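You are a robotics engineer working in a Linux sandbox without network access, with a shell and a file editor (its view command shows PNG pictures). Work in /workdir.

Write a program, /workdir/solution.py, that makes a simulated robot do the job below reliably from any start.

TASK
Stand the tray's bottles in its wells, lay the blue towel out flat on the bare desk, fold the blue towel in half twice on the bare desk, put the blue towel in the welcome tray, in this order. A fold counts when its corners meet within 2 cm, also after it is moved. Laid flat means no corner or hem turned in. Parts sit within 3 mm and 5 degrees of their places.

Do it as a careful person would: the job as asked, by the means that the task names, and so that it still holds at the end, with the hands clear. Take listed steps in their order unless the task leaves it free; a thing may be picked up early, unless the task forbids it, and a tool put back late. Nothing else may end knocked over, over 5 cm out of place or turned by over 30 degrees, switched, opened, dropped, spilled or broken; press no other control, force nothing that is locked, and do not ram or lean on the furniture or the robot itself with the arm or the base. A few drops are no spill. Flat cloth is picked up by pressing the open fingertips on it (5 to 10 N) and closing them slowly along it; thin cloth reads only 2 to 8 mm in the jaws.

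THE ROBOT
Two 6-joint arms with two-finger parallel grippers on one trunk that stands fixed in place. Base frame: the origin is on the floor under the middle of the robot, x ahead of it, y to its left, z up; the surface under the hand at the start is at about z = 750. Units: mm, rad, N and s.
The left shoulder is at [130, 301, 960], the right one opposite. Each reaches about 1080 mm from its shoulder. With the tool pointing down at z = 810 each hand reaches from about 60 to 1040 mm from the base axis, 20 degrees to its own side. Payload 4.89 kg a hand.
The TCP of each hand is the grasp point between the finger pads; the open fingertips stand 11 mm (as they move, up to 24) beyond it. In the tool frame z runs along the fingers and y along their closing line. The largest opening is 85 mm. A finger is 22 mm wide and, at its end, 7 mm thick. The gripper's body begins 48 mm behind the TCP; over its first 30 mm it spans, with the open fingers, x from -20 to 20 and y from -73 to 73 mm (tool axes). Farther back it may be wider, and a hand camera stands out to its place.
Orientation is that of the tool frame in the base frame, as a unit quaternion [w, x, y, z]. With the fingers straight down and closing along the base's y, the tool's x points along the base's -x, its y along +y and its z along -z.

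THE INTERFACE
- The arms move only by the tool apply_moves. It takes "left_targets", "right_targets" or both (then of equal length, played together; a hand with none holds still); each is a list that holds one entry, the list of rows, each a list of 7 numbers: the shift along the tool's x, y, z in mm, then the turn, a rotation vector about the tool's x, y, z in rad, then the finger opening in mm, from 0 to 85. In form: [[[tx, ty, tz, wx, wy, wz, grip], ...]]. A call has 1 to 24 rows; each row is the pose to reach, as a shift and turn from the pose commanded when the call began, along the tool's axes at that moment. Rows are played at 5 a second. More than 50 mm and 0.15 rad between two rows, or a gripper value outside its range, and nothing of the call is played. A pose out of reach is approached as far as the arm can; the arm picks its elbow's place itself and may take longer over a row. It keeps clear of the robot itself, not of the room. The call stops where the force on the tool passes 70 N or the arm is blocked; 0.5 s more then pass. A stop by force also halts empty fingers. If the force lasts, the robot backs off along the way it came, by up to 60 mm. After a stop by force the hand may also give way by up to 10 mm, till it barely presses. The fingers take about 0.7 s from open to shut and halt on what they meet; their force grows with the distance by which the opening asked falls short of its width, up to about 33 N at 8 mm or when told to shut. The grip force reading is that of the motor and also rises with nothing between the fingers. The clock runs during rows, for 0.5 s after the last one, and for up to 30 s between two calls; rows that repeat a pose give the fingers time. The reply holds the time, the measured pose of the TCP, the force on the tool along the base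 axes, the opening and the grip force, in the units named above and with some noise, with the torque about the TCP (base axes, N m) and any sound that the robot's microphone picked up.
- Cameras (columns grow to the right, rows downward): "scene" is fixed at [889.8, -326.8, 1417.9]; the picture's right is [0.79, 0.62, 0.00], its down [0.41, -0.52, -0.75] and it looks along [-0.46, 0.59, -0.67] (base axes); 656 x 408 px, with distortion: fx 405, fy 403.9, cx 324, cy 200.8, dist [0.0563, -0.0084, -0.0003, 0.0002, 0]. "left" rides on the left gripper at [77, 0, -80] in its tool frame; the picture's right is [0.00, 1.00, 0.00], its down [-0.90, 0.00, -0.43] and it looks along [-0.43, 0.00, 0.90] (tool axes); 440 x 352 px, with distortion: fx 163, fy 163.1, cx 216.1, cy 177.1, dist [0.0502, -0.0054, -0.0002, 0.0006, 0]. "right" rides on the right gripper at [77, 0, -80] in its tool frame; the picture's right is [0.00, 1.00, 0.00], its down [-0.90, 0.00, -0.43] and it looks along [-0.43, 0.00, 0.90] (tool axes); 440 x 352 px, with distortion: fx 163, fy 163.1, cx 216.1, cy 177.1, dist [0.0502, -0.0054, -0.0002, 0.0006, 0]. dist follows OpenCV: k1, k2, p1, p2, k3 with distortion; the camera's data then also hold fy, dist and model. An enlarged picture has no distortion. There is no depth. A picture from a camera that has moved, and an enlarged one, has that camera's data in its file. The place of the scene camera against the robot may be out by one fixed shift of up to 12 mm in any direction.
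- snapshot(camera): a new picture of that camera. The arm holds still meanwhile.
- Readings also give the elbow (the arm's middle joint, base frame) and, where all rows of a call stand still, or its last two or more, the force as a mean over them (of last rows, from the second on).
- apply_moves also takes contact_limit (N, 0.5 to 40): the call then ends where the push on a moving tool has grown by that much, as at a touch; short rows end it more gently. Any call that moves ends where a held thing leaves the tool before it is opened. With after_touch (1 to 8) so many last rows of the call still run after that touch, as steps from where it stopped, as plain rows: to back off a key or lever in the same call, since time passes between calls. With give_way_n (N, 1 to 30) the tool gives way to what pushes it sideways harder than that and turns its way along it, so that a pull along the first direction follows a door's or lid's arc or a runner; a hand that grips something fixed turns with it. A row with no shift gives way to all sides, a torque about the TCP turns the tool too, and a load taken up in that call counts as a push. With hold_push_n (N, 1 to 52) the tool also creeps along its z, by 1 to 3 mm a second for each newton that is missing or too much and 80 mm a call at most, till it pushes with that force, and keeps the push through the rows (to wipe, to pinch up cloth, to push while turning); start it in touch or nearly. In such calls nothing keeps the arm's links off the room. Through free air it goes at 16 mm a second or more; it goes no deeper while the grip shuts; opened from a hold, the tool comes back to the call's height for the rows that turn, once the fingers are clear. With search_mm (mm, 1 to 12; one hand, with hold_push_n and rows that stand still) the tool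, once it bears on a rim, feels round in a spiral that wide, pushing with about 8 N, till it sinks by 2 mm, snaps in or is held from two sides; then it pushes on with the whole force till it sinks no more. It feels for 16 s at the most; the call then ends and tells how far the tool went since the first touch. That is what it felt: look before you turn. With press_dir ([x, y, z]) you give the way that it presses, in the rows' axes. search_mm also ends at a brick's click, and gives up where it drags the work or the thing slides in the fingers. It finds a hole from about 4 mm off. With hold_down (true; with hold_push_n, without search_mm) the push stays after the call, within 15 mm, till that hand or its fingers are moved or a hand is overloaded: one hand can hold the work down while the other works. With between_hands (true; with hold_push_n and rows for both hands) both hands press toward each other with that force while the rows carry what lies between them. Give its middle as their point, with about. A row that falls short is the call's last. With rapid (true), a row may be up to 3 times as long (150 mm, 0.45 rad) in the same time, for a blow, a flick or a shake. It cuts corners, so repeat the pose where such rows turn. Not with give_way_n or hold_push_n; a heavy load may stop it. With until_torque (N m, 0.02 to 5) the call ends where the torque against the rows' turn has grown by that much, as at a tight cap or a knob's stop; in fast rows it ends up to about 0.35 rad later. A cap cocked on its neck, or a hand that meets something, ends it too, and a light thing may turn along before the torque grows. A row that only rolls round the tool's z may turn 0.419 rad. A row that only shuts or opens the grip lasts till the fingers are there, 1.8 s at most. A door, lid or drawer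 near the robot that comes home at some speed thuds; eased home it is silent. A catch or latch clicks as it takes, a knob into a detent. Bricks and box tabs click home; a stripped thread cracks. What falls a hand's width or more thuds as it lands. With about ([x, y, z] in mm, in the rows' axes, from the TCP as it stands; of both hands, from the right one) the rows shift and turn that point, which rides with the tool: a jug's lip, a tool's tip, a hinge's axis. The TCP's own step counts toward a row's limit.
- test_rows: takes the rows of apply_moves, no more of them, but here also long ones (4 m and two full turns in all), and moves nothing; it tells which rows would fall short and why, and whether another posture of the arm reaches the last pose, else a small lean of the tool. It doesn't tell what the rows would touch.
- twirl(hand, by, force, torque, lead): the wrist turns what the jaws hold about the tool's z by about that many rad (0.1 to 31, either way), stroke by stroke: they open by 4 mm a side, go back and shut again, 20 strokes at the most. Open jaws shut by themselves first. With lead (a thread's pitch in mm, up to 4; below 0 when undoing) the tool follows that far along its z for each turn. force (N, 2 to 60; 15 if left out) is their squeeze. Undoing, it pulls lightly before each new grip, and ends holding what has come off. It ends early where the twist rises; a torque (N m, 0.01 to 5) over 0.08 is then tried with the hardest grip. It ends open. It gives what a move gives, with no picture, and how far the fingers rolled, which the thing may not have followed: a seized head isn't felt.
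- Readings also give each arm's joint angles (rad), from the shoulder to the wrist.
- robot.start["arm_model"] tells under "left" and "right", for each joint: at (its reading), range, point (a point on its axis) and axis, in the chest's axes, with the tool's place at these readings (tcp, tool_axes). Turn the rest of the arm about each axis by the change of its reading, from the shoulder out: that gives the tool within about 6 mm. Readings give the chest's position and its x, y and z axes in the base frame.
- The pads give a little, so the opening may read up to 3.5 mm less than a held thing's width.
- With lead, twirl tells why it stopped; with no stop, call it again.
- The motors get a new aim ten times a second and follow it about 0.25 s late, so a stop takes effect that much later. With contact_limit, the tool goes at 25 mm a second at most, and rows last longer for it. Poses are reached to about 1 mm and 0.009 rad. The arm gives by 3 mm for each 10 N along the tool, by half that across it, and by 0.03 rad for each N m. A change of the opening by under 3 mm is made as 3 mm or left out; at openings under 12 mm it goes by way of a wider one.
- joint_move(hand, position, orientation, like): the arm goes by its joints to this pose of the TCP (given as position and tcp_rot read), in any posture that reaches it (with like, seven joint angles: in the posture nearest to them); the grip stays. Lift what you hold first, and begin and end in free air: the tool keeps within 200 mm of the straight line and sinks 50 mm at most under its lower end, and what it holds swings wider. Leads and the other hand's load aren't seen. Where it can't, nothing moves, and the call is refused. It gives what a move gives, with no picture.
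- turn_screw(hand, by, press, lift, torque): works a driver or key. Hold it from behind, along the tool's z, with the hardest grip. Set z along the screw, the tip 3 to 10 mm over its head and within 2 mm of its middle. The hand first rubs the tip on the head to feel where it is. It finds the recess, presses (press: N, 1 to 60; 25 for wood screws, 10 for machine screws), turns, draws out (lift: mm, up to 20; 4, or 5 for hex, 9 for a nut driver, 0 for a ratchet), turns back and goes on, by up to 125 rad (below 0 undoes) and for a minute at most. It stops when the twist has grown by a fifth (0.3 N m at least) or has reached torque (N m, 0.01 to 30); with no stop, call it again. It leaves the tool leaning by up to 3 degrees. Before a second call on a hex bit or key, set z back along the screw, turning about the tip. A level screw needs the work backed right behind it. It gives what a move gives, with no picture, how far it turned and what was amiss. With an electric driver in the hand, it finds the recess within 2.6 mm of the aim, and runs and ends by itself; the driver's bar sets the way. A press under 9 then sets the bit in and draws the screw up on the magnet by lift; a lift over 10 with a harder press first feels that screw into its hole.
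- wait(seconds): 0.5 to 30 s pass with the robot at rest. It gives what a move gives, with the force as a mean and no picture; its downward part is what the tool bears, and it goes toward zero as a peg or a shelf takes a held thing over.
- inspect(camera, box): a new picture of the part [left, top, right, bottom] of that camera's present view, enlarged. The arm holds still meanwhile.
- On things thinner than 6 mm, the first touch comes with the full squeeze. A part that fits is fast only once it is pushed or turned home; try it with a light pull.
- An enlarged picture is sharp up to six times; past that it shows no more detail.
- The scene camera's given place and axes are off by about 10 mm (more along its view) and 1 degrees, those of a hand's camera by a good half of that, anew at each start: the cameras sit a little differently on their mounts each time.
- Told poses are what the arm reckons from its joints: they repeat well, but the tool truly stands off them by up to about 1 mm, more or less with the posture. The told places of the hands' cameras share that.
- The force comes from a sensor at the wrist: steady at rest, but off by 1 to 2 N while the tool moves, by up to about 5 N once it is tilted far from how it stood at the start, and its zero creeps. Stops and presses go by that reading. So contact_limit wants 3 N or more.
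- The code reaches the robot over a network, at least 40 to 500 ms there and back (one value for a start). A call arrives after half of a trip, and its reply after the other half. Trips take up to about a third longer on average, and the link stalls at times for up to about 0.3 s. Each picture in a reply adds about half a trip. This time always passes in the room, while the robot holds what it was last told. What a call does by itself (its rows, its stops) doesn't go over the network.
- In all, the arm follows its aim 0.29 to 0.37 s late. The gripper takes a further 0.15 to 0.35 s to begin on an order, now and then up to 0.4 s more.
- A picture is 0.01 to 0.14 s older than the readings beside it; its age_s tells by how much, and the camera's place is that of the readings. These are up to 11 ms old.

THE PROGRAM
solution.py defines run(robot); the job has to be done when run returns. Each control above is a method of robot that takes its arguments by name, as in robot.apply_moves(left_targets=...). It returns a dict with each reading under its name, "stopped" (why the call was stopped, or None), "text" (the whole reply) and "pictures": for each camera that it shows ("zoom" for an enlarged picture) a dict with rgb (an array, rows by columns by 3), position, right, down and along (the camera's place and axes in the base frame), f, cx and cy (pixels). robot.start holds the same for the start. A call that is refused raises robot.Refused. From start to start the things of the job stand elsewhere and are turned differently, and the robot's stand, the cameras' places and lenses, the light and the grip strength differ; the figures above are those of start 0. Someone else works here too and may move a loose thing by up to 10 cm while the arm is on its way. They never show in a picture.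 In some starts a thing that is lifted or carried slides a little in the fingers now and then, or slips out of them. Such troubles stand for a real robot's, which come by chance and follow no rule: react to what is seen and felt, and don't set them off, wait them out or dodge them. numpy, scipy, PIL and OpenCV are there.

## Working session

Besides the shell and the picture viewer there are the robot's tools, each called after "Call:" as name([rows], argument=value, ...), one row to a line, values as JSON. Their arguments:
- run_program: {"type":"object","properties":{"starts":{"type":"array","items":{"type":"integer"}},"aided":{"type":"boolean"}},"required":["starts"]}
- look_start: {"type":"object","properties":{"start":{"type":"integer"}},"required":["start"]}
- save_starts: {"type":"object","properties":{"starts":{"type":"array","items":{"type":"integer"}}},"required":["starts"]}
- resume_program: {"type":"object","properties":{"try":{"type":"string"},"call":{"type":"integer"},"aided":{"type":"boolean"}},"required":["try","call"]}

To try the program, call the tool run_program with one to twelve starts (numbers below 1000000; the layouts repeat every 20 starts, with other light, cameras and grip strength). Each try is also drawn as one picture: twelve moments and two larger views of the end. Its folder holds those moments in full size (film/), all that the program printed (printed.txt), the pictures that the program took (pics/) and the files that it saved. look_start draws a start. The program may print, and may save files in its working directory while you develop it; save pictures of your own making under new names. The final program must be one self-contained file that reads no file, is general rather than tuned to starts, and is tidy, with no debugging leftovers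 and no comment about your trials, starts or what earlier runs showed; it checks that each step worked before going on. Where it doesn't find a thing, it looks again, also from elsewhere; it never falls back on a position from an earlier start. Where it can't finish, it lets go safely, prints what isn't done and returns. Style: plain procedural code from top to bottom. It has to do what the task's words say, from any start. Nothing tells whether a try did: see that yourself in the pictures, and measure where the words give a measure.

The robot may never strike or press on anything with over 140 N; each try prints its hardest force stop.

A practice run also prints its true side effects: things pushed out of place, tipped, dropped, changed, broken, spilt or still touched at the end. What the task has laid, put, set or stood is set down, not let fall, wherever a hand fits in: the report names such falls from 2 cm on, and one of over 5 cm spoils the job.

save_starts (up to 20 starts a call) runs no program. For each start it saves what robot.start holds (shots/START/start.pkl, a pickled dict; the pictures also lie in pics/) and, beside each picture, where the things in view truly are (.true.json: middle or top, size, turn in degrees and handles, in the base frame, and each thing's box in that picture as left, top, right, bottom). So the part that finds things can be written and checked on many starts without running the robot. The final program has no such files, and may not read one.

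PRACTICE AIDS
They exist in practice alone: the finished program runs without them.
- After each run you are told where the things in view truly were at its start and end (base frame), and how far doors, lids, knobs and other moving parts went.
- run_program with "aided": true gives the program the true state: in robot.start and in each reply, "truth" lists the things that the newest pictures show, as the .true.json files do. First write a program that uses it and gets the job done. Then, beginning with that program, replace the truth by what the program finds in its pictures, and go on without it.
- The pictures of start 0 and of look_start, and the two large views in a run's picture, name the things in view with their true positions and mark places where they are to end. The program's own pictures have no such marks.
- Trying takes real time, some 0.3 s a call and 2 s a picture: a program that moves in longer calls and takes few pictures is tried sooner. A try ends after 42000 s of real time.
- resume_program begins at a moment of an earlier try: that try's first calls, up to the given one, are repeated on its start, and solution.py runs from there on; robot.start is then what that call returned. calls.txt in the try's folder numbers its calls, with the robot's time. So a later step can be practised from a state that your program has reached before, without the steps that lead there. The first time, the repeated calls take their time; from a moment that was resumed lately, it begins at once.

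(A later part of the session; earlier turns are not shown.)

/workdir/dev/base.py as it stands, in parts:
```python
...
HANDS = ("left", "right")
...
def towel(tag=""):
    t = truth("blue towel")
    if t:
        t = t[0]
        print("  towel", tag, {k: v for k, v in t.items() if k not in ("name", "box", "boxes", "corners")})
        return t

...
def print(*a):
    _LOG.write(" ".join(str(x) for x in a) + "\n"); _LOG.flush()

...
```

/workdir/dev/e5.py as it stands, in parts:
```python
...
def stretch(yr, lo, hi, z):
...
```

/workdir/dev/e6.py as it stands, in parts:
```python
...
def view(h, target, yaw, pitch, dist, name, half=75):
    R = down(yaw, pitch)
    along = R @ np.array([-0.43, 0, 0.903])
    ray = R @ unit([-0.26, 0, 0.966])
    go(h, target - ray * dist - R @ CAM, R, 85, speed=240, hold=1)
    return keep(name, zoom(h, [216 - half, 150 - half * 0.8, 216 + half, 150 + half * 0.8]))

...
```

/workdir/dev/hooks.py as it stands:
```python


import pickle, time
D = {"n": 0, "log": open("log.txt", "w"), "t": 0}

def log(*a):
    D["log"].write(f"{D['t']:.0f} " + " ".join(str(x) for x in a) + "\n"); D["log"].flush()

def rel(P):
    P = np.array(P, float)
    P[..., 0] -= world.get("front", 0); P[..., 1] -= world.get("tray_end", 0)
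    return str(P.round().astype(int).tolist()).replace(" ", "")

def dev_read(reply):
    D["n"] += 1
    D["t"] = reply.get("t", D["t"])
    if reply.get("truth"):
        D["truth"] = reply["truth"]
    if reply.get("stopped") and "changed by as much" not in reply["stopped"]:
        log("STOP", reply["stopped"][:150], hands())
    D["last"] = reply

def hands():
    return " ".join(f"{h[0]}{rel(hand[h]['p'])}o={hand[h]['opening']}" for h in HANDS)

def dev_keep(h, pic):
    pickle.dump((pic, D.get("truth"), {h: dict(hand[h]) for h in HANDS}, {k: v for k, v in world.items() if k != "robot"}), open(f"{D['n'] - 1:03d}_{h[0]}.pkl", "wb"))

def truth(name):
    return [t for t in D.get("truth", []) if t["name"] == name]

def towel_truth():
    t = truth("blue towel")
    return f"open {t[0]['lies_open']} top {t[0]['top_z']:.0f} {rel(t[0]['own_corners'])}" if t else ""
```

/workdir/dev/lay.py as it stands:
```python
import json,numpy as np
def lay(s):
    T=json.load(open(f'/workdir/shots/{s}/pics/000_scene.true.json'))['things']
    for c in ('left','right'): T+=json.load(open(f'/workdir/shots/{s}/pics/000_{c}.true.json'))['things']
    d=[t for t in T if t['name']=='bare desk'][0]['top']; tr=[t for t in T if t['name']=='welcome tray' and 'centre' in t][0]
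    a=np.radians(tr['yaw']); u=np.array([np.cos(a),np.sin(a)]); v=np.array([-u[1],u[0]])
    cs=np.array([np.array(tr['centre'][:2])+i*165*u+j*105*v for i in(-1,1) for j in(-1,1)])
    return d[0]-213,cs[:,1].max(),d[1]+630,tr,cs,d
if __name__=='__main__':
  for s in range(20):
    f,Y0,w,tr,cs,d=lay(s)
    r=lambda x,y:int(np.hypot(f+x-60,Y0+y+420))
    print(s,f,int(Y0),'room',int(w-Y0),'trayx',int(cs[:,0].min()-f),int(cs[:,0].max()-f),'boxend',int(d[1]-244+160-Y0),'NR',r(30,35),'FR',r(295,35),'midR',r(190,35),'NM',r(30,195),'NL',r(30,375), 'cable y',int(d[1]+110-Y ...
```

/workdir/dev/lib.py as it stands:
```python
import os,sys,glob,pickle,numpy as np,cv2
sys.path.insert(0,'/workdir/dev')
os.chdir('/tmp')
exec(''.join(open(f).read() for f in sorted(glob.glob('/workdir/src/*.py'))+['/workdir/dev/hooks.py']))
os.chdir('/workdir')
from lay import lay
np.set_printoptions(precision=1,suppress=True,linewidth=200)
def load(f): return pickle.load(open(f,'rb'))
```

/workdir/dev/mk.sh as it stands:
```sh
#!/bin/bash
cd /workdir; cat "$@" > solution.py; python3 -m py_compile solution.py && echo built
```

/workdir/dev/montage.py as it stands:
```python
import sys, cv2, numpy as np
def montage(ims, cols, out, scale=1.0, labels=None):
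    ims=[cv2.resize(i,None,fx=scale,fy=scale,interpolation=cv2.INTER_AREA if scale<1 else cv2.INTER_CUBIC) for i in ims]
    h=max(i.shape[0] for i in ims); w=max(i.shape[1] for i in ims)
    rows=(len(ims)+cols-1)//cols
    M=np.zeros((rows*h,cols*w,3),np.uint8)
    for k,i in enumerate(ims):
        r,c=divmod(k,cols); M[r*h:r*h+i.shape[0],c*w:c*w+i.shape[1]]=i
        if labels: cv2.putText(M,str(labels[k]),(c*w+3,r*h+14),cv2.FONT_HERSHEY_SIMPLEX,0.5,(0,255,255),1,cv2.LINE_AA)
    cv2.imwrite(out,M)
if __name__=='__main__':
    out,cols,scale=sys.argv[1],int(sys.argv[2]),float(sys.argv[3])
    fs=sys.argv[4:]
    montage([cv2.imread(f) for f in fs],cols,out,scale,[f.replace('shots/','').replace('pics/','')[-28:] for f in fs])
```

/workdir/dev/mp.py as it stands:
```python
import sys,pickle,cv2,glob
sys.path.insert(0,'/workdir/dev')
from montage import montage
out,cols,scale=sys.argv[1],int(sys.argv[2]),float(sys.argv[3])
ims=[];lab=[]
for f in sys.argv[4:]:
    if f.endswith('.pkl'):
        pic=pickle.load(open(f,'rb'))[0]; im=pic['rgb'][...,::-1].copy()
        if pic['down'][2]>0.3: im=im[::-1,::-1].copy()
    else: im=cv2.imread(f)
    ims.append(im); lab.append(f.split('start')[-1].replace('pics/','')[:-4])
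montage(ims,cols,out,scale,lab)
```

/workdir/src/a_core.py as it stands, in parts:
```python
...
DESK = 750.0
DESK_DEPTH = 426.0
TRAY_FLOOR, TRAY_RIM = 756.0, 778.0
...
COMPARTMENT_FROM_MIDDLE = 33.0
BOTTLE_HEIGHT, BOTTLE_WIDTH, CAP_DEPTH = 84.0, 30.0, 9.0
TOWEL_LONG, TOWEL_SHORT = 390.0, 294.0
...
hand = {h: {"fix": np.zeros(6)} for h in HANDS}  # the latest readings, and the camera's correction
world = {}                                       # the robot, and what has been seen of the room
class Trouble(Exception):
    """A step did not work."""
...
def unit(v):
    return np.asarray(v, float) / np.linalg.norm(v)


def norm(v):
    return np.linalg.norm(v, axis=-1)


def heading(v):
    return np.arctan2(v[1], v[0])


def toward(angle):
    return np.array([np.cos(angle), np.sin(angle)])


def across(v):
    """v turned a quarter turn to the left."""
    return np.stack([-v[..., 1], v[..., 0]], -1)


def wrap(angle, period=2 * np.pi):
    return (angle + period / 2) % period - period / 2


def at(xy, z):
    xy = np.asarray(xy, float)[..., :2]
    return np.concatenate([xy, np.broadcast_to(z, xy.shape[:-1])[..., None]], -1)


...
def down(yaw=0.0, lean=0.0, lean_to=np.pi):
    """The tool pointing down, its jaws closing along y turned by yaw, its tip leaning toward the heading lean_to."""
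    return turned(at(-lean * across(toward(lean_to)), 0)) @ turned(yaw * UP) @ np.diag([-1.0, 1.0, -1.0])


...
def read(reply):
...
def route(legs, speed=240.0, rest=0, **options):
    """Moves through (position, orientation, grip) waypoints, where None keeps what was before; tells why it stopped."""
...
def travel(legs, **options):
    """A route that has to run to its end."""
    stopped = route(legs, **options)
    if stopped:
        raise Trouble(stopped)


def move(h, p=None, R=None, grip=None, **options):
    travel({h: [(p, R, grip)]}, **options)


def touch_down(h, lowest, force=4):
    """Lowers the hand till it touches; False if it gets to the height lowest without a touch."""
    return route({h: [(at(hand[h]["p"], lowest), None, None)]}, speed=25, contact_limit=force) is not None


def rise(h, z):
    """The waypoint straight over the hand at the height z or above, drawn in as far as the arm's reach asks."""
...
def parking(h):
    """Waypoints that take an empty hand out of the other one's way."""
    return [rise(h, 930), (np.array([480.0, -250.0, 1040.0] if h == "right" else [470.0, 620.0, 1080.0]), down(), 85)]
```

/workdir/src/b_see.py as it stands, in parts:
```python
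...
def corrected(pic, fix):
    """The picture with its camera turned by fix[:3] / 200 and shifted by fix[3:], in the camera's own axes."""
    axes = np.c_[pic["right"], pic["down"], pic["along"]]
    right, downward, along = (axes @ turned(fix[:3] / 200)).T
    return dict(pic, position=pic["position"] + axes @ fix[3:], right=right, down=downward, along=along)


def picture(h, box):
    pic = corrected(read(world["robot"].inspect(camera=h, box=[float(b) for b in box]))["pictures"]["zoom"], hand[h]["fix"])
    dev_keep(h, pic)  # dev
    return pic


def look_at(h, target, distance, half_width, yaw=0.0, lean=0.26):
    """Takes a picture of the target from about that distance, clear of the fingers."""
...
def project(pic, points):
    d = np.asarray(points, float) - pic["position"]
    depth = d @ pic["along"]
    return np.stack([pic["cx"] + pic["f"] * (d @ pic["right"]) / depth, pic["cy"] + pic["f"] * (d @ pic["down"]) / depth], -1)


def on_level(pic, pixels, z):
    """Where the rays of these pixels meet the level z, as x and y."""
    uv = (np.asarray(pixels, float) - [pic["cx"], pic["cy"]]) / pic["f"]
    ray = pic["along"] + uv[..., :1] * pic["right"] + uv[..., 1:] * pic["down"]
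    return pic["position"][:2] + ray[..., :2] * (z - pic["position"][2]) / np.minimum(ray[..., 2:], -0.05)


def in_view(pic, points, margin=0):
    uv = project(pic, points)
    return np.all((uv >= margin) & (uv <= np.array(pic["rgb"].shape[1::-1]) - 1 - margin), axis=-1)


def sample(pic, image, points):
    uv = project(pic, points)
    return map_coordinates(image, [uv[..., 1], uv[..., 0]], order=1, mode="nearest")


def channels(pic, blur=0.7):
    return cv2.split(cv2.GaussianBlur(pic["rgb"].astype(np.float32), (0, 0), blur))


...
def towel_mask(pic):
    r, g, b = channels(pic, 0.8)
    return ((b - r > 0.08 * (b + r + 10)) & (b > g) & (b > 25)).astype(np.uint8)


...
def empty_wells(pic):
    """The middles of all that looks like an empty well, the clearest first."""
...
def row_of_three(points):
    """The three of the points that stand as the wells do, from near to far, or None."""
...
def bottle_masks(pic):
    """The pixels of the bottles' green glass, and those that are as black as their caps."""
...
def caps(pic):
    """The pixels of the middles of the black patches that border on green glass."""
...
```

View /workdir/view/a.png

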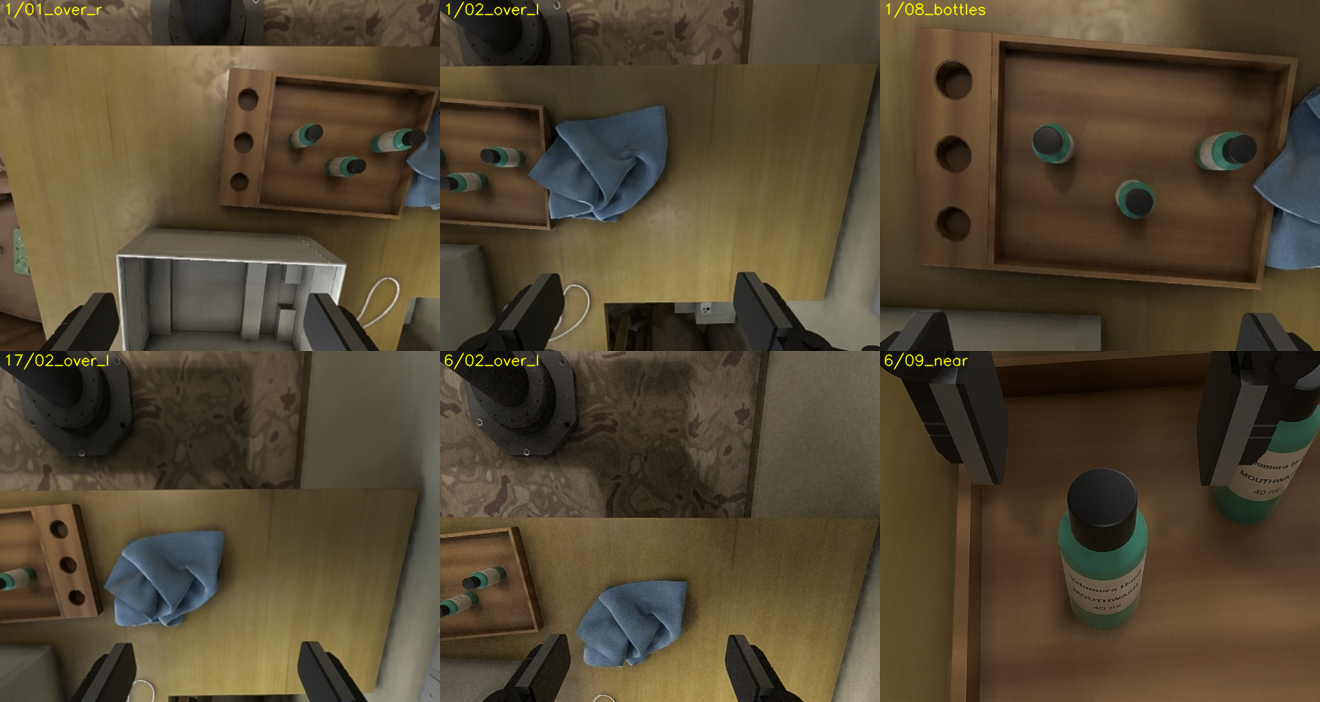

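```bash
cd /workdir; cat > src/c_tray.py <<'E'


# ---------------------------------------------------------------- the tray and the desk

def overview(h, xy):
    travel({h: [rise(h, 900), (at(xy, 1120), down(0, 0.15), 85)]}, rest=1)
    return picture(h, [65, 5, 375, 253])


def standing_bottles(pic):
    return [on_level(pic, cap, TRAY_FLOOR + BOTTLE_HEIGHT - CAP_DEPTH) for cap in caps(pic)]


def wells_in(pic):
    """The row of wells, whether they are empty or hold a bottle."""
    return row_of_three(empty_wells(pic) + standing_bottles(pic))


def search_wells():
    for xy in ((590, 30), (590, 240), (590, -170), (500, 130), (680, 130), (500, -80), (680, -80)):
        pic = overview("right", xy)
        wells = wells_in(pic)
        if wells is not None:
            return wells
    raise Trouble("the tray's wells were not found")


def calibrate():
    """Finds how each hand camera sits on its mount, from pictures of the wells taken from several sides."""
    for _ in range(3):
        wells, views = search_wells(), []
        for h in ("right", "left"):
            for yaw, lean, distance in ((0, 0.26, 350), (-1.3, 0.26, 250), (0, 0.45, 260), (0, 0, 240), (1.3, 0.26, 250)):
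                pic = look_at(h, at(wells[1], TRAY_RIM), distance, 90, yaw, lean)
                row = row_of_three(empty_wells(pic))
                if row is not None:
                    views.append((h, pic, project(pic, at(row, TRAY_RIM))))
            travel({h: parking(h)})

        def misfit(v):
            fixes = {"left": v[:6], "right": v[6:12]}
            gaps = [2 * (on_level(corrected(pic, fixes[h]), pixels, TRAY_RIM + v[12]).ravel() - v[13:]) for h, pic, pixels in views]
            return np.concatenate(gaps + [v[:12] / 4, v[12:13]])

        if all(sum(view[0] == h for view in views) >= 3 for h in HANDS):
            fit = least_squares(misfit, np.r_[np.zeros(13), wells.ravel()], loss="soft_l1")
            log("calibrate", len(views), fit.x[:13].round(1), np.abs(fit.fun[:-13]).max().round(1))  # dev
            if np.abs(fit.fun[:-13]).max() < 6:
                hand["left"]["fix"], hand["right"]["fix"] = fit.x[:6], fit.x[6:12]
                return fit.x[13:].reshape(3, 2)
    raise Trouble("the pictures of the wells do not agree")


def note_tray(wells, axis):
    """Notes where the tray stands; axis points roughly from its wells to its middle."""
    square = across(unit(wells[2] - wells[0]))
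    axis = square * np.sign(square @ axis)
    middle = wells.mean(0) + WELLS_FROM_MIDDLE * axis
    reach = np.abs(np.c_[axis, across(axis)]) @ TRAY_HALF
    world["tray"] = {"wells": wells, "axis": axis, "middle": middle, "low": middle - reach, "high": middle + reach}
    world["tray_end"] = middle[1] + reach[1]


def find_tray(wells):
    """Notes the tray; its compartment lies on the side of the wells where the bottles are."""
    pic = look_at("right", at(wells[1], TRAY_RIM), 380, 140)
    offsets = on_level(pic, np.argwhere(bottle_masks(pic)[0])[:, ::-1], TRAY_RIM) - wells[1]
    axis = across(unit(wells[2] - wells[0]))
    near = (np.abs(offsets @ across(axis)) < 120) & (np.abs(offsets @ axis) < 320)
    if not near.any():
        raise Trouble("no bottles were seen in the tray")
    note_tray(wells, axis * np.median(offsets[near] @ axis))


def desk_edge(pic, axis, span, stretch):
    """The coordinate, within span along this base axis, of the clearest straight edge that runs over the stretch."""
    ours, others = np.arange(*span, 1.0), np.arange(*stretch, 5.0)
    grid = np.stack(np.meshgrid(ours, others, indexing="ij"), -1)
    grid = at(grid[..., ::-1] if axis else grid, DESK)
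    red, green, blue = (np.log(sample(pic, c, grid) + 8) for c in channels(pic))
    steps = [gaussian_filter1d(layer, 3, axis=0, order=1, mode="nearest") for layer in (green - blue, (red + green) / 4)]
    strength = np.abs(np.median(np.sum(steps, axis=0) * in_view(pic, grid, 3), axis=1))
    return ours[strength.argmax()] if strength.max() > 0.012 else None


def find_desk():
    """Notes the desk's front edge and its end at the wall."""
    low, high = world["tray"]["low"], world["tray"]["high"]
    for y in (400, 300, 480):
        pic = overview("left", (low[0] + 190, high[1] + y))
        front = desk_edge(pic, 0, (low[0] - 130, low[0] + 20), (high[1] + 30, high[1] + 480))
        wall = desk_edge(pic, 1, (high[1] + 440, high[1] + 800), (low[0] + 20, low[0] + 300))
        if front and wall:
            world.update(front=front, wall=wall, behind=(high[0] + 10, high[1] - 30))
            return
    raise Trouble("the desk's edges were not found")
E
cat > /tmp/t.py <<'E'
exec(open('/workdir/dev/lib.py').read())
for s in (1,2,6,7,10,11,17,18):
    f,Y0,w,tr,cs,d=lay(s)
    pic=load(f'runs/009_start{s}/02_over_l.pkl')[0]
    pic=corrected(pic,load(f'runs/009_start{s}/fix.p')['left'])
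    low,high=cs.min(0),cs.max(0)
    front = desk_edge(pic, 0, (low[0] - 130, low[0] + 20), (high[1] + 30, high[1] + 480))
    wall = desk_edge(pic, 1, (high[1] + 440, high[1] + 800), (low[0] + 20, low[0] + 300))
    print(s,front and front-f,wall and wall-w)
E
python3 /tmp/t.py
```

```text
1 -11.254043445062223 12.922498036004185
2 -11.491533929315949 7.269148640013782
6 -11.671995452831538 7.071601378868763
7 -12.86365505357287 16.807372376719286
10 -10.254043445062166 13.922498036004185
11 -11.254043445062223 13.922498036004185
17 -11.254043445062166 10.922498036004185
18 -10.491533929315949 11.269148640013782
```

```bash
cd /workdir; sed -i 's/^DESK_DEPTH = 426.0/DESK_DEPTH = 450.0/' src/a_core.py
cat > src/d_bottles.py <<'E'


# ---------------------------------------------------------------- the bottles

def look_at_tray():
    """Notes where the tray is now; gives a picture of it, its empty wells and the bottles that stand outside the wells."""
    for attempt in range(4):
        tray = world["tray"]
        if attempt:
            note_tray(search_wells(), tray["axis"])
        pic = look_at("right", at(world["tray"]["middle"] - 15 * tray["axis"], 840), 280 + 25 * attempt, 105 + 6 * attempt)
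        wells = wells_in(pic)
        if wells is not None:
            note_tray(wells, tray["axis"])
            bottles = standing_bottles(pic)
            empty = [well for well in wells if all(norm(well - bottle) > 12 for bottle in bottles)]
            loose = [bottle for bottle in bottles if norm(wells - bottle).min() > 12]
            log("tray", rel(wells), "loose", rel(loose) if loose else "", "empty", len(empty), tray_truth(wells, bottles))  # dev
            if len(loose) >= len(empty) or attempt == 3:
                return pic, empty, loose
    raise Trouble("the tray was lost from sight")


def bottle_yaw(pic, bottle, others):
    """The yaw of the jaws that keeps the fingers farthest from the other bottles and the towel."""
    cloth = towel_mask(pic).astype(float)

    def room(yaw):
        fingers = bottle + np.linspace(-60, 60, 13)[:, None] * across(toward(yaw))
        gap = min([norm(fingers - other).min() for other in others] + [45])
        return gap - 30 * sample(pic, cloth, at(fingers[3:-3], 790)).max() - 4 * abs(yaw)

    return max(np.linspace(-1.4, 1.2, 14), key=room)


def take_bottle(bottle, yaw):
    """Grips a standing bottle by its body; False if it is not where it was seen."""
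    travel({"right": [(at(bottle, 900), down(yaw), 52), (at(bottle, 880), None, None)]}, rest=1)
    if all(norm(seen - bottle) > 11 for seen in standing_bottles(picture("right", [150, 130, 290, 242]))):
        return False
    if route({"right": [(at(bottle, BOTTLE_GRIP), None, None)]}, speed=25, contact_limit=5):
        move("right", at(bottle, 900))
        return False
    move("right", grip=0, rest=2)
    log("grip", hands())  # dev
    if abs(hand["right"]["opening"] - BOTTLE_WIDTH) > 6:
        let_go_of_bottle()
        return False
    return True


def let_go_of_bottle():
    move("right", grip=44, rest=3)
    travel({"right": [rise("right", 900)]}, speed=120)


def carry_bottle(well, others):
    """Brings the held bottle over the well, where a last look finds the well's middle; False if the well is gone."""
    axis = world["tray"]["axis"]
    start, near = hand["right"]["p"][:2], well + 48 * axis
    way = np.linspace(start, near, 20)
    crowded = any(norm(way - other).min() < 62 for other in others)
    low = BOTTLE_GRIP + TRAY_RIM - TRAY_FLOOR + 12
    z = low + 65 * crowded
    R = down(wrap(heading(axis) - np.pi / 2, np.pi))
    travel({"right": [(at(start, z), None, None), (at(near, z), R, None), (at(near, low), None, None)]}, speed=120, rest=1)
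    middle = 216 + 62 * np.sign(-axis @ R[:2, 1]) * 0.6
    pic = picture("right", [middle - 80, 110, middle + 80, 238])
    seen = [w for w in empty_wells(pic) if norm(w - well) < 12]
    log("well seen", [(w - well).round(1) for w in seen], hands())  # dev
    if seen:
        travel({"right": [(at(seen[0], low), None, None)]}, speed=80, rest=1)
    return bool(seen)


def seat_bottle():
    """Lowers the held bottle till it stands on the well's floor; False if it stays on the rim."""
    touch_down("right", BOTTLE_GRIP - 14)
    log("touch", hands(), D["last"]["right_force"])  # dev
    if hand["right"]["p"][2] > BOTTLE_GRIP + 8:
        route({"right": [(None, None, None)]}, rest=3, hold_push_n=8, search_mm=5)
        log("search", hands(), D["last"]["text"][-200:])  # dev
    return hand["right"]["p"][2] < BOTTLE_GRIP + 8


def put_bottle_back():
    """Stands the held bottle on a free spot of the compartment."""
    travel({"right": [rise("right", 930)]}, speed=120)
    pic = overview("left", hand["right"]["p"][:2] + [0, 260])
    wells = wells_in(pic)
    travel({"left": parking("left")})
    if wells is not None:
        note_tray(wells, world["tray"]["axis"])
    tray = world["tray"]
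    spots = [tray["middle"] + a * tray["axis"] + b * across(tray["axis"]) for a in (-20, 35, 90) for b in (-45, 0, 45)]
    spot = max(spots, key=lambda s: min([norm(s - other) for other in standing_bottles(pic)] + [90]))
    travel({"right": [(at(spot, 930), None, None), (at(spot, BOTTLE_GRIP + 40), None, None)]}, speed=120)
    touch_down("right", BOTTLE_GRIP - 14)
    let_go_of_bottle()


def stand_bottles():
    """Stands the bottles in the wells, the far well first, till a picture shows a cap over each well."""
    for _ in range(12):
        pic, empty, loose = look_at_tray()
        if not empty:
            return
        if not loose:
            raise Trouble("a bottle is missing")
        well = empty[-1]
        bottle = min(loose, key=lambda b: (b - well) @ world["tray"]["axis"])
        others = [b for b in loose if b is not bottle]
        try:
            if take_bottle(bottle, bottle_yaw(pic, bottle, others)):
                if carry_bottle(well, others) and seat_bottle():
                    let_go_of_bottle()
                else:
                    put_bottle_back()
        except Trouble as trouble:
            log("trouble", trouble)  # dev
            if hand["right"]["opening"] > 20 and hand["right"]["grip"] == 0:
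                put_bottle_back()
            else:
                let_go_of_bottle()
    raise Trouble("not every well holds a bottle")
E
sed -i 's/^BOTTLE_HEIGHT, BOTTLE_WIDTH, CAP_DEPTH = 84.0, 30.0, 9.0/&\nBOTTLE_GRIP = TRAY_FLOOR + 50  # the height of the TCP when it holds a standing bottle/' src/a_core.py
cat >> dev/hooks.py <<'E'

def tray_truth(wells, bottles):
    T = [t for t in truth("welcome tray") if "centre" in t]
    out = ""
    if T:
        a = np.radians(T[0]["yaw"]); c = np.array(T[0]["centre"][:2]) + 132 * toward(a)
        out += f"wellerr {(wells.mean(0) - c).round(1)}"
        W = [c + k * 63 * across(toward(a)) for k in (-1, 0, 1)]
        for t in truth("mouthwash bottle"):
            p = np.array(t["centre"][:2])
            e = min([b - p for b in bottles], key=norm).round() if bottles else None
            out += f" | {rel(t['centre'])} tilt {t['tilt']} e{e} w{min(norm(w - p) for w in W):.0f}"
    return out
E
cat > dev/r_bottles.py <<'E'

def run(robot):
    world["robot"] = robot
    read(robot.start)
    for h in HANDS:
        hand[h]["grip"] = 85
    try:
        travel({"left": parking("left")})
        find_tray(calibrate())
        travel({"right": parking("right")})
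        find_desk()
        travel({"left": parking("left")})
        log("desk", world["front"], world["wall"], world["tray_end"])
        stand_bottles()
        travel({"right": parking("right")})
        print("ok")
    except Trouble as trouble:
        print("trouble", trouble)
    log("end")
E
dev/mk.sh src/*.py dev/hooks.py dev/r_bottles.py
```

```text
built
```

Call:
run_program(starts=[1,6,17], aided=true)

```text
start 1: the program ran to its end; ended at 183 s after 94 calls; force stops 0; side effects: none; picture: runs/010_start1/film.png
truly, at the start (base frame, mm): welcome tray middle [497.0, 210.0, 764.0], turned -94.0 degrees; mouthwash bottle middle [485.0, 316.0, 798.0], turned -94.0 degrees; mouthwash bottle middle [525.0, 241.0, 798.0], turned -94.0 degrees; mouthwash bottle middle [479.0, 172.0, 798.0], turned -94.0 degrees; blue towel middle [519.0, 466.0, 772.0], its own corners [[527.0, 509.0, 753.0], [595.0, 401.0, 753.0], [514.0, 347.0, 790.0], [412.0, 546.0, 753.0]], 30% lying open; bare desk top [565.0, 294.0, 750.0], turned -90.0 degrees; welcome tray top [500.0, 243.0, 756.0], turned -94.0 degrees; white box middle [763.0, 50.0, 825.0], turned -93.0 degrees
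truly, at the end (base frame, mm): welcome tray middle [472.0, 155.0, 764.0], turned -91.0 degrees; mouthwash bottle middle [405.0, 25.0, 798.0], turned -100.0 degrees; mouthwash bottle middle [470.0, 24.0, 798.0], turned -85.0 degrees; mouthwash bottle middle [534.0, 23.0, 798.0], turned -96.0 degrees; blue towel middle [519.0, 466.0, 771.0], its own corners [[527.0, 509.0, 753.0], [595.0, 401.0, 753.0], [532.0, 350.0, 762.0], [412.0, 546.0, 753.0]], 30% lying open; bare desk top [565.0, 294.0, 750.0], turned -90.0 degrees; welcome tray top [473.0, 188.0, 756.0], turned -91.0 degrees
ok

start 6: the program ran to its end; ended at 140 s after 73 calls; force stops 0; side effects: none; picture: runs/010_start6/film.png
truly, at the start (base frame, mm): welcome tray middle [629.0, 148.0, 764.0], turned -84.0 degrees; mouthwash bottle middle [598.0, 250.0, 798.0], turned -84.0 degrees; mouthwash bottle middle [650.0, 183.0, 798.0], turned -84.0 degrees; mouthwash bottle middle [618.0, 107.0, 798.0], turned -84.0 degrees; blue towel middle [717.0, 511.0, 771.0], its own corners [[723.0, 557.0, 753.0], [794.0, 447.0, 753.0], [730.0, 392.0, 758.0], [614.0, 594.0, 754.0]], 29% lying open; bare desk top [715.0, 344.0, 750.0], turned -90.0 degrees; welcome tray top [625.0, 180.0, 756.0], turned -84.0 degrees
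truly, at the end (base frame, mm): welcome tray middle [621.0, 140.0, 764.0], turned -84.0 degrees; mouthwash bottle middle [569.0, 2.0, 798.0], turned -76.0 degrees; mouthwash bottle middle [633.0, 9.0, 798.0], turned -79.0 degrees; mouthwash bottle middle [698.0, 16.0, 798.0], turned -90.0 degrees; blue towel middle [717.0, 511.0, 771.0], its own corners [[723.0, 557.0, 753.0], [794.0, 447.0, 753.0], [730.0, 392.0, 758.0], [614.0, 594.0, 754.0]], 29% lying open; bare desk top [715.0, 344.0, 750.0], turned -90.0 degrees; welcome tray top [618.0, 173.0, 756.0], turned -84.0 degrees
ok

start 17: the program ran to its end; ended at 308 s after 174 calls; force stops 0; side effects: none; picture: runs/010_start17/film.png
truly, at the start (base frame, mm): welcome tray middle [580.0, 159.0, 764.0], turned 94.0 degrees; mouthwash bottle middle [607.0, 55.0, 798.0], turned 94.0 degrees; mouthwash bottle middle [557.0, 124.0, 798.0], turned 94.0 degrees; mouthwash bottle middle [592.0, 199.0, 798.0], turned 94.0 degrees; blue towel middle [618.0, 460.0, 771.0], its own corners [[625.0, 508.0, 753.0], [696.0, 398.0, 753.0], [622.0, 340.0, 755.0], [516.0, 547.0, 753.0]], 29% lying open; bare desk top [665.0, 294.0, 750.0], turned -90.0 degrees; welcome tray top [582.0, 126.0, 756.0], turned 94.0 degrees; white box middle [863.0, 50.0, 825.0], turned -93.0 degrees
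truly, at the end (base frame, mm): welcome tray middle [577.0, 210.0, 764.0], turned 96.0 degrees; mouthwash bottle middle [608.0, 107.0, 798.0], turned 96.0 degrees; mouthwash bottle middle [542.0, 237.0, 771.0], turned 107.0 degrees; mouthwash bottle middle [514.0, 167.0, 798.0], turned 90.0 degrees; blue towel middle [616.0, 462.0, 772.0], its own corners [[625.0, 508.0, 753.0], [690.0, 414.0, 753.0], [617.0, 383.0, 753.0], [516.0, 547.0, 753.0]], 27% lying open; bare desk top [665.0, 294.0, 750.0], turned -90.0 degrees; welcome tray top [581.0, 178.0, 756.0], turned 96.0 degrees; white box middle [863.0, 50.0, 825.0], turned -93.0 degrees; thick USB cable middle [970.0, 266.0, 759.0]
trouble not every well holds a bottle
```

```bash
cd /workdir; for s in 1 6; do cut -c1-260 runs/010_start$s/log.txt; echo; done; cut -c1-260 runs/010_start17/log.txt | head -30
```

```text
39 calibrate 10 [-1.3  0.4  1.   3.9  6.6 -3.   0.5 -0.2 -1.   2.6  1.9  6.9 -1.9] 1.3
48 desk 340.6684933150992 936.4395743347867 382.4395743347867
52 tray [[83,-299],[146,-304],[210,-309]] loose [[137,-212],[144,-65],[184,-142]] empty 3 wellerr [-1.   0.5] | [144,-67,798] tilt 0 e[-0.  2.] w238 | [184,-142,798] tilt 0 e[-1.  0.] w167 | [138,-211,798] tilt 0 e[-1. -1.] w94
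60 grip l[129,236,1079]o=85.3 r[138,-211,806]o=29.6
62 well seen [array([-0.5,  0.2])] l[129,236,1079]o=85.3 r[214,-261,839]o=29.6
66 touch l[129,236,1079]o=85.3 r[209,-309,806]o=29.6 [0.2, 0.1, 1.8]
72 tray [[83,-300],[146,-305],[211,-313]] loose [[144,-66],[184,-143]] empty 2 wellerr [-0.5 -0.4] | [144,-68,798] tilt 0 e[-0.  2.] w238 | [184,-143,798] tilt 0 e[-1.  0.] w167 | [209,-310,798] tilt 0 e[ 1. -3.] w1
79 grip l[129,235,1079]o=85.3 r[184,-142,806]o=29.6
82 well seen [array([-1.2,  0.2])] l[129,235,1079]o=85.3 r[151,-257,840]o=29.6
86 touch l[129,235,1079]o=85.3 r[146,-305,806]o=29.6 [0.3, -0.4, 1.5]
92 tray [[83,-299],[146,-307],[210,-312]] loose [[144,-65]] empty 1 wellerr [-0.6 -1.2] | [144,-67,798] tilt 0 e[-1.  2.] w238 | [146,-304,798] tilt 0 e[ 0. -3.] w1 | [209,-309,798] tilt 0 e[ 1. -3.] w1
99 grip l[129,236,1079]o=85.3 r[143,-65,806]o=30.0
103 well seen [array([-1.4,  0.2])] l[129,236,1079]o=85.3 r[87,-251,841]o=27.5
106 touch l[129,236,1079]o=85.3 r[81,-298,841]o=27.5 [1.6, 4.5, -0.2]
123 search l[129,236,1079]o=85.3 r[86,-300,845]o=20.8 urn about the tool's z of: [2.094, -3.84]
the right tool went since the first touch: [5.6, -1.9, 4.3]
chest position: [-0.0, 0.0, 960.0]
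chest axes: [[1.0, 0.0, 0.0], [0.0, 1.0, 0.0], [0.0, 0.0, 1.0]]
143 tray [[78,-299],[143,-299],[207,-297]] loose [[204,-142]] empty 1 wellerr [-0.  -0.2] | [203,-142,798] tilt 0 e[1. 0.] w155 | [142,-297,798] tilt 0 e[ 0. -2.] w1 | [205,-296,798] tilt 0 e[ 1. -1.] w1
151 grip l[129,294,1079]o=85.3 r[204,-142,806]o=29.6
154 well seen [array([-1.3,  0.6])] l[129,294,1079]o=85.3 r[78,-250,839]o=29.6
157 touch l[129,294,1079]o=85.3 r[77,-298,826]o=29.6 [1.2, 0.4, -0.3]
174 search l[129,294,1079]o=85.3 r[66,-301,806]o=29.6 's z of: [2.269, -3.665]
the right tool went since the first touch: [-11.5, -3.1, 0.0]
chest position: [-0.1, -0.2, 960.0]
chest axes: [[1.0, 0.0, 0.0001], [0.0, 1.0, 0.0002], [-0.0001, -0.0002, 1.0]]
180 tray [[64,-298],[130,-298],[195,-300]] loose  empty 0 wellerr [ 0.5 -1.6] | [64,-295,798] tilt 0 e[-0. -3.] w2 | [129,-296,798] tilt 0 e[ 1. -2.] w1 | [193,-297,798] tilt 0 e[ 1. -3.] w2
183 end

40 calibrate 10 [ -0.1   0.1  -0.    4.2  -0.4 -14.6   0.5   0.1  -0.5  -1.9   1.9  -5.1
  -2.3] 1.2
51 desk 491.3304906037731 983.8704144362778 321.87041443627777
54 tray [[88,-312],[151,-306],[213,-300]] loose [[107,-74],[126,-216],[159,-142]] empty 3 wellerr [-1.1  0.5] | [107,-73,798] tilt 0 e[ 1. -0.] w238 | [159,-140,798] tilt 0 e[ 0. -1.] w166 | [127,-216,798] tilt 0 e[-0. -0.] w94
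61 grip l[-22,297,1081]o=85.1 r[127,-217,806]o=29.6
64 well seen [array([-0.2,  0.9])] l[-22,297,1081]o=85.1 r[208,-252,840]o=29.6
67 touch l[-22,297,1081]o=85.1 r[213,-298,828]o=29.6 [0.2, -0.7, -0.6]
70 STOP stopped in row 4 (right hand): it sank and bears again, or is held from two sides; the commanded pose is now the measured one l[-22,297,1081]o=85.1 r[214,-299,807]o=29.6
70 search l[-22,297,1081]o=85.1 r[214,-299,807]o=29.6 .0, 959.9]
chest axes: [[1.0, 0.0, 0.0], [0.0, 1.0, 0.0], [0.0, 0.0, 1.0]]
stopped in row 4 (right hand): it sank and bears again, or is held from two sides; the commanded pose is now the measured one
76 tray [[86,-311],[149,-305],[213,-300]] loose [[106,-72],[158,-141]] empty 2 wellerr [-0.9  0.9] | [106,-72,798] tilt 0 e[1. 0.] w239 | [158,-139,798] tilt 0 e[ 0. -2.] w167 | [214,-299,798] tilt 0 e[-0. -1.] w1
84 grip l[-22,297,1081]o=85.1 r[158,-141,806]o=29.6
87 well seen [array([-1. ,  0.5])] l[-22,297,1081]o=85.1 r[144,-257,840]o=29.6
90 touch l[-22,297,1081]o=85.1 r[148,-305,826]o=29.6 [1.1, -0.5, 0.3]
94 STOP stopped in row 4 (right hand): it sank and bears again, or is held from two sides; the commanded pose is now the measured one l[-22,297,1081]o=85.1 r[150,-306,806]o=29.6
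94 search l[-22,297,1081]o=85.1 r[150,-306,806]o=29.6 .0, 959.9]
chest axes: [[1.0, 0.0, 0.0], [0.0, 1.0, 0.0], [0.0, 0.0, 1.0]]
stopped in row 4 (right hand): it sank and bears again, or is held from two sides; the commanded pose is now the measured one
99 tray [[86,-311],[148,-305],[212,-300]] loose [[106,-72]] empty 1 wellerr [-0.7 -0.2] | [106,-72,798] tilt 0 e[ 1. -0.] w237 | [149,-306,798] tilt 0 e[-1.  1.] w1 | [214,-299,798] tilt 0 e[-1. -1.] w2
107 grip l[-22,297,1081]o=85.1 r[106,-72,806]o=29.6
111 well seen [array([-2.4,  0.4])] l[-22,297,1081]o=85.1 r[82,-263,841]o=29.6
114 touch l[-22,297,1081]o=85.1 r[85,-311,826]o=29.6 [0.3, -0.5, -0.5]
130 search l[-22,297,1081]o=85.1 r[79,-321,806]o=29.6  about the tool's z of: [2.618, -3.316]
the right tool went since the first touch: [-6.0, -9.3, -0.1]
chest position: [-0.0, 0.0, 959.9]
chest axes: [[1.0, 0.0, 0.0], [0.0, 1.0, 0.0], [0.0, 0.0, 1.0]]
137 tray [[78,-312],[142,-306],[206,-300]] loose  empty 0 wellerr [-1.6 -0.2] | [78,-312,798] tilt 0 e[-0.  0.] w3 | [142,-305,798] tilt 0 e[-0. -0.] w2 | [207,-298,798] tilt 0 e[-0. -1.] w1
140 end

40 calibrate 8 [-0.4  0.8  1.2 -0.3 -2.9 -5.4  0.4  1.6 -1.5  2.9  2.  -8.4 -1.2] 1.3
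50 desk 441.2226516859424 936.2296784032733 330.22967840327334
53 tray [[67,-45],[130,-40],[193,-36]] loose [[116,-206],[151,-131],[166,-275]] empty 3 wellerr [ 0.3 -1.5] | [166,-275,798] tilt 0 e[ 1. -1.] w238 | [116,-206,798] tilt 0 e[-0. -0.] w167 | [151,-131,798] tilt 0 e[ 0. -0.] w94
61 grip l[30,291,1080]o=85.2 r[151,-131,806]o=29.6
63 well seen [array([-1.2, -1.1])] l[29,291,1080]o=85.2 r[197,-87,845]o=20.8
66 touch l[29,291,1080]o=85.2 r[192,-41,845]o=20.8 [0.7, -1.8, 2.3]
84 search l[29,291,1080]o=85.2 r[190,-40,845]o=20.8 ol's z of: [2.269, -3.665]
the right tool went since the first touch: [-2.9, 1.0, 0.5]
chest position: [-0.2, -0.1, 960.0]
chest axes: [[1.0, 0.0, 0.0002], [0.0, 1.0, 0.0001], [-0.0002, -0.0001, 1.0]]
99 tray [[62,-49],[125,-43],[188,-37]] loose [[74,-215],[115,-209],[167,-277]] empty 3 wellerr [-0.4 -1.2] | [167,-276,798] tilt 0 e[ 0. -0.] w238 | [115,-208,798] tilt 0 e[ 0. -0.] w167 | [73,-216,798] tilt 0 e[2. 1.] w169
107 grip l[29,244,1079]o=85.2 r[115,-209,805]o=29.6
110 trouble a hand fell short
126 tray [[61,-49],[125,-43],[188,-37]] loose [[74,-216],[92,-156],[167,-277]] empty 3 wellerr [-0.3 -0.8] | [167,-277,798] tilt 0 e[ 1. -0.] w238 | [93,-157,798] tilt 0 e[-1.  0.] w113 | [73,-217,798] tilt 0 e[2. 1.] w169
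135 grip l[29,244,1080]o=85.2 r[92,-156,806]o=29.6
138 trouble a hand fell short
154 tray [[62,-49],[125,-43],[188,-37]] loose [[75,-215],[92,-156],[167,-277]] empty 3 wellerr [-0.3 -1.2] | [167,-276,798] tilt 0 e[ 0. -0.] w238 | [92,-156,798] tilt 0 e[-0.  0.] w113 | [73,-216,798] tilt 0 e[2. 1.] w169
162 grip l[29,243,1081]o=85.2 r[92,-157,806]o=30.0
165 trouble a hand fell short
182 tray [[61,-49],[125,-43],[188,-37]] loose [[74,-216],[91,-156],[167,-277]] empty 3 wellerr [-0.5 -1.1] | [167,-276,798] tilt 0 e[ 0. -1.] w238 | [92,-156,798] tilt 0 e[-1.  0.] w113 | [73,-216,798] tilt 0 e[2. 1.] w169
190 grip l[29,244,1080]o=85.2 r[91,-156,806]o=29.6
193 well seen [array([-1.2, -1.1])] l[29,244,1080]o=85.2 r[193,-88,844]o=21.2
194 trouble a hand fell short
209 tray [[60,-51],[123,-44],[187,-37]] loose [[68,-159],[74,-217],[168,-277]] empty 3 wellerr [ 0.3 -1.2] | [167,-277,798] tilt 0 e[ 1. -0.] w238 | [69,-159,798] tilt 0 e[-1. -0.] w110 | [74,-217,798] tilt 0 e[0. 0.] w168
218 grip l[29,237,1080]o=85.2 r[68,-158,806]o=29.6
219 STOP stopped in row 6 (right hand): the held thing left the tool; the commanded pose is now the measured one l[29,237,1080]o=85.2 r[82,-151,905]o=0.0
219 trouble stopped in row 6 (right hand): the held thing left the tool; the commanded pose is now the measured one
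225 tray [[60,-51],[123,-44],[187,-37]] loose [[68,-158],[74,-217],[168,-277]] empty 3 wellerr [ 0.5 -0.8] | [167,-277,798] tilt 0 e[ 1. -0.] w238 | [69,-158,798] tilt 0 e[-1.  0.] w109 | [74,-217,798] tilt 0 e[0. 1.] w168
234 grip l[29,237,1080]o=85.2 r[67,-158,806]o=29.6
236 STOP stopped in row 5 (right hand): the held thing left the tool; the commanded pose is now the measured one l[29,237,1080]o=85.2 r[68,-159,900]o=0.0
```

```bash
cd /workdir; ls runs/010_start1/*.pkl | tr '\n' ' '; echo; grep -n "" runs/010_start1/calls.txt | sed -n 30,70p | cut -c1-110; cut -c1-200 runs/010_start17/log.txt | tail -14
```

```text
runs/010_start1/003_r.pkl runs/010_start1/005_r.pkl runs/010_start1/007_r.pkl runs/010_start1/009_r.pkl runs/010_start1/011_r.pkl runs/010_start1/013_r.pkl runs/010_start1/016_l.pkl runs/010_start1/018_l.pkl runs/010_start1/020_l.pkl runs/010_start1/022_l.pkl runs/010_start1/024_l.pkl runs/010_start1/027_r.pkl runs/010_start1/030_l.pkl runs/010_start1/033_r.pkl runs/010_start1/035_r.pkl runs/010_start1/039_r.pkl runs/010_start1/045_r.pkl runs/010_start1/047_r.pkl runs/010_start1/051_r.pkl runs/010_start1/057_r.pkl runs/010_start1/059_r.pkl runs/010_start1/063_r.pkl runs/010_start1/069_l.pkl runs/010_start1/076_r.pkl runs/010_start1/078_r.pkl runs/010_start1/080_r.pkl runs/010_start1/082_r.pkl runs/010_start1/086_r.pkl runs/010_start1/093_r.pkl 
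30:30 46.4 s inspect
31:31 48.4 s apply_moves
32:32 51.6 s apply_moves
33:33 51.7 s inspect
34:34 53.7 s apply_moves
35:35 53.8 s inspect
36:36 57.5 s apply_moves
37:37 59.5 s apply_moves
38:38 61.8 s apply_moves
39:39 61.9 s inspect
40:40 63.5 s apply_moves
41:41 65.9 s apply_moves
42:42 68.1 s apply_moves
43:43 69.6 s apply_moves
44:44 71.5 s apply_moves
45:45 71.7 s inspect
46:46 73.5 s apply_moves
47:47 73.6 s inspect
48:48 77.3 s apply_moves
49:49 79.3 s apply_moves
50:50 81.8 s apply_moves
51:51 81.9 s inspect
52:52 83.5 s apply_moves
53:53 86.0 s apply_moves
54:54 88.1 s apply_moves
55:55 89.6 s apply_moves
56:56 91.5 s apply_moves
57:57 91.6 s inspect
58:58 93.6 s apply_moves
59:59 93.7 s inspect
60:60 97.5 s apply_moves
61:61 99.4 s apply_moves
62:62 102.8 s apply_moves
63:63 102.8 s inspect
64:64 104.6 s apply_moves
65:65 105.7 s apply_moves
66:66 123.0 s apply_moves
67:67 124.5 s apply_moves
68:68 126.9 s apply_moves
69:69 127.0 s inspect
70:70 129.2 s apply_moves
234 grip l[29,237,1080]o=85.2 r[67,-158,806]o=29.6
236 STOP stopped in row 5 (right hand): the held thing left the tool; the commanded pose is now the measured one l[29,237,1080]o=85.2 r[68,-159,900]o=0.0
236 trouble stopped in row 5 (right hand): the held thing left the tool; the commanded pose is now the measured one
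242 tray [[60,-50],[123,-44],[187,-37]] loose [[69,-159],[74,-217],[168,-277]] empty 3 wellerr [ 0.2 -0.9] | [167,-277,798] tilt 0 e[ 1. -0.] w238 | [70,-159,798] tilt 0 e[-1.  0.] w110 | [74,-217,798
251 grip l[29,237,1080]o=85.2 r[69,-158,806]o=29.6
254 trouble a hand fell short
270 tray [[60,-51],[123,-44],[186,-37]] loose [[74,-217],[93,-157],[167,-277]] empty 3 wellerr [ 0.1 -1.4] | [167,-277,798] tilt 0 e[ 1. -1.] w238 | [94,-157,798] tilt 0 e[-1. -0.] w113 | [74,-217,798
278 grip l[29,239,1080]o=85.2 r[93,-157,806]o=30.0
281 well seen [array([-0.9, -0.9])] l[28,239,1080]o=85.2 r[192,-88,843]o=20.4
282 trouble a hand fell short
297 tray [[59,-51],[122,-44],[186,-37]] loose [[74,-217],[132,-152],[167,-277]] empty 3 wellerr [ 0.2 -0.9] | [167,-277,798] tilt 0 e[1. 0.] w239 | [101,-147,771] tilt 90 e[32. -5.] w106 | [73,-217,79
302 tray [[59,-51],[122,-44],[185,-37]] loose [[74,-217],[132,-152],[167,-277]] empty 3 wellerr [ 0.1 -1. ] | [167,-277,798] tilt 0 e[ 0. -0.] w239 | [101,-147,771] tilt 90 e[31. -5.] w106 | [73,-217,
306 tray [[59,-51],[122,-44],[186,-37]] loose [[74,-217],[132,-152],[167,-277]] empty 3 wellerr [ 0.4 -1.1] | [167,-277,798] tilt 0 e[ 1. -0.] w239 | [101,-147,771] tilt 90 e[31. -5.] w106 | [73,-217,
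308 end
```

```bash
cd /workdir; python3 - <<'E'
exec(open('/workdir/dev/lib.py').read())
out=[]
for s in (1,17):
  for f in sorted(glob.glob(f'runs/010_start{s}/*_r.pkl')):
    pic,T,H,Wd=load(f)
    if H['right']['opening']<35:
        b=min([t for t in T if t['name']=='mouthwash bottle'],key=lambda t:norm(np.array(t['centre'])-H['right']['p']))
        print(f,H['right']['p'],H['right']['opening'],b['centre'],b['tilt']); out.append(f)
os.system('python3 dev/mp.py view/a.png 4 0.75 '+' '.join(out)+' '+sorted(glob.glob('runs/010_start17/*_r.pkl'))[-1])
E
```

```text
runs/010_start1/039_r.pkl [554.2 121.8 839.1] 29.6 [555.0, 122.0, 831.0] 1
runs/010_start1/051_r.pkl [492.  126.7 839.9] 29.6 [492.0, 127.0, 832.0] 1
runs/010_start1/063_r.pkl [428.  131.8 841. ] 27.5 [431.0, 134.0, 800.0] 9
runs/010_start1/086_r.pkl [418.6  76.1 839.1] 29.6 [417.0, 76.0, 831.0] 0
runs/010_start17/039_r.pkl [638.  242.9 844.7] 20.8 [627.0, 241.0, 800.0] 21
runs/010_start17/103_r.pkl [634.4 288.  844.5] 21.2 [625.0, 287.0, 800.0] 20
runs/010_start17/153_r.pkl [633.  294.  842.7] 20.4 [608.0, 290.0, 800.0] 25
```

View /workdir/view/a.png

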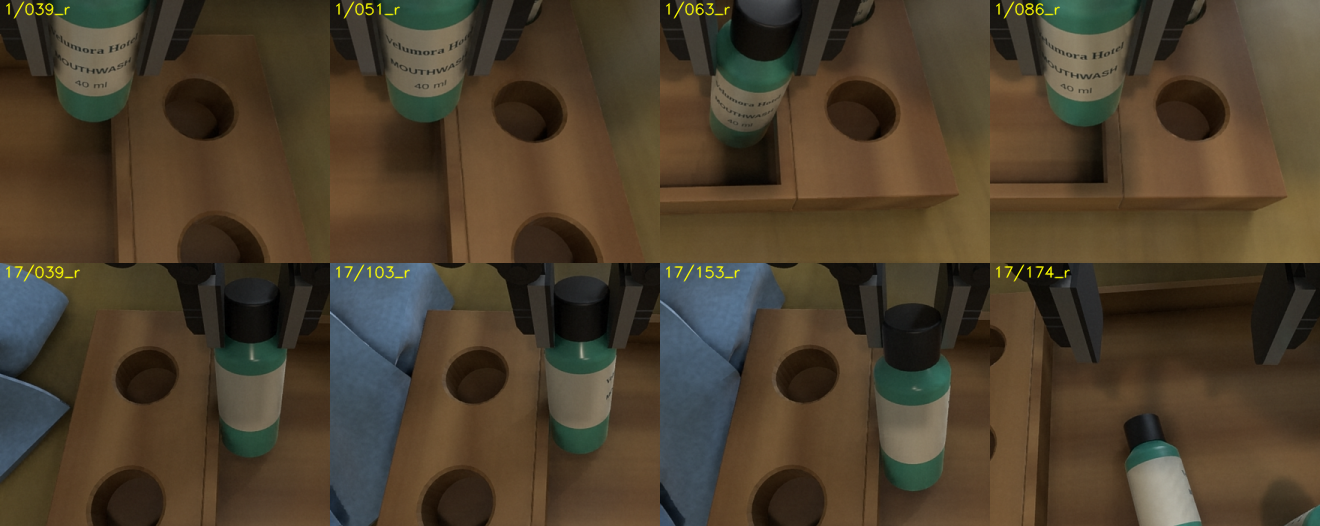

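```bash
cd /workdir; sed -n 33,42p runs/010_start17/calls.txt; cat > dev/r_grip.py <<'E'

def run(robot):
    world["robot"] = robot
    read(robot.start)
    for h in HANDS:
        hand[h]["grip"] = 85
    picture("right", [150, 130, 290, 242])
    def bottle():
        return min(truth("mouthwash bottle"), key=lambda t: norm(np.array(t["centre"][:2]) - hand["right"]["p"][:2]))
    for z, g, v in [(806, 0, 120), (797, 0, 120), (797, 0, 40), (797, 24, 120), (806, 0, 40), (806, 24, 120), (797, 0, 120), (806, 0, 120), (797, 27, 40), (797, 0, 120), (806, 0, 120), (797, 0, 120)]:
        b = bottle()
        move("right", at(b["centre"], 870), down(), 52)
        route({"right": [(at(b["centre"], z), None, None)]}, speed=25, contact_limit=5)
        move("right", grip=g, rest=2)
        a = (hand["right"]["opening"], D["last"]["right_gripper_force"], D["last"]["right_force"])
        s = route({"right": [(at(b["centre"], z + 20), None, None)]}, speed=v, rest=2)
        picture("right", [150, 130, 290, 242])
        print(z, g, v, a, "->", hand["right"]["opening"], D["last"].get("right_gripper_force"), bottle()["centre"][2], bottle()["tilt"], s)
        touch_down("right", z - 3)
        move("right", grip=48, rest=3)
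        move("right", at(hand["right"]["p"], 870))
        picture("right", [150, 130, 290, 242])
E
dev/mk.sh src/*.py dev/hooks.py dev/r_grip.py
```

```text
33 53.1 s inspect
34 55.1 s apply_moves
35 55.2 s inspect
36 59.0 s apply_moves
37 61.1 s apply_moves
38 63.3 s apply_moves
39 63.4 s inspect
40 65.3 s apply_moves
41 66.4 s apply_moves
42 83.8 s apply_moves
built
```

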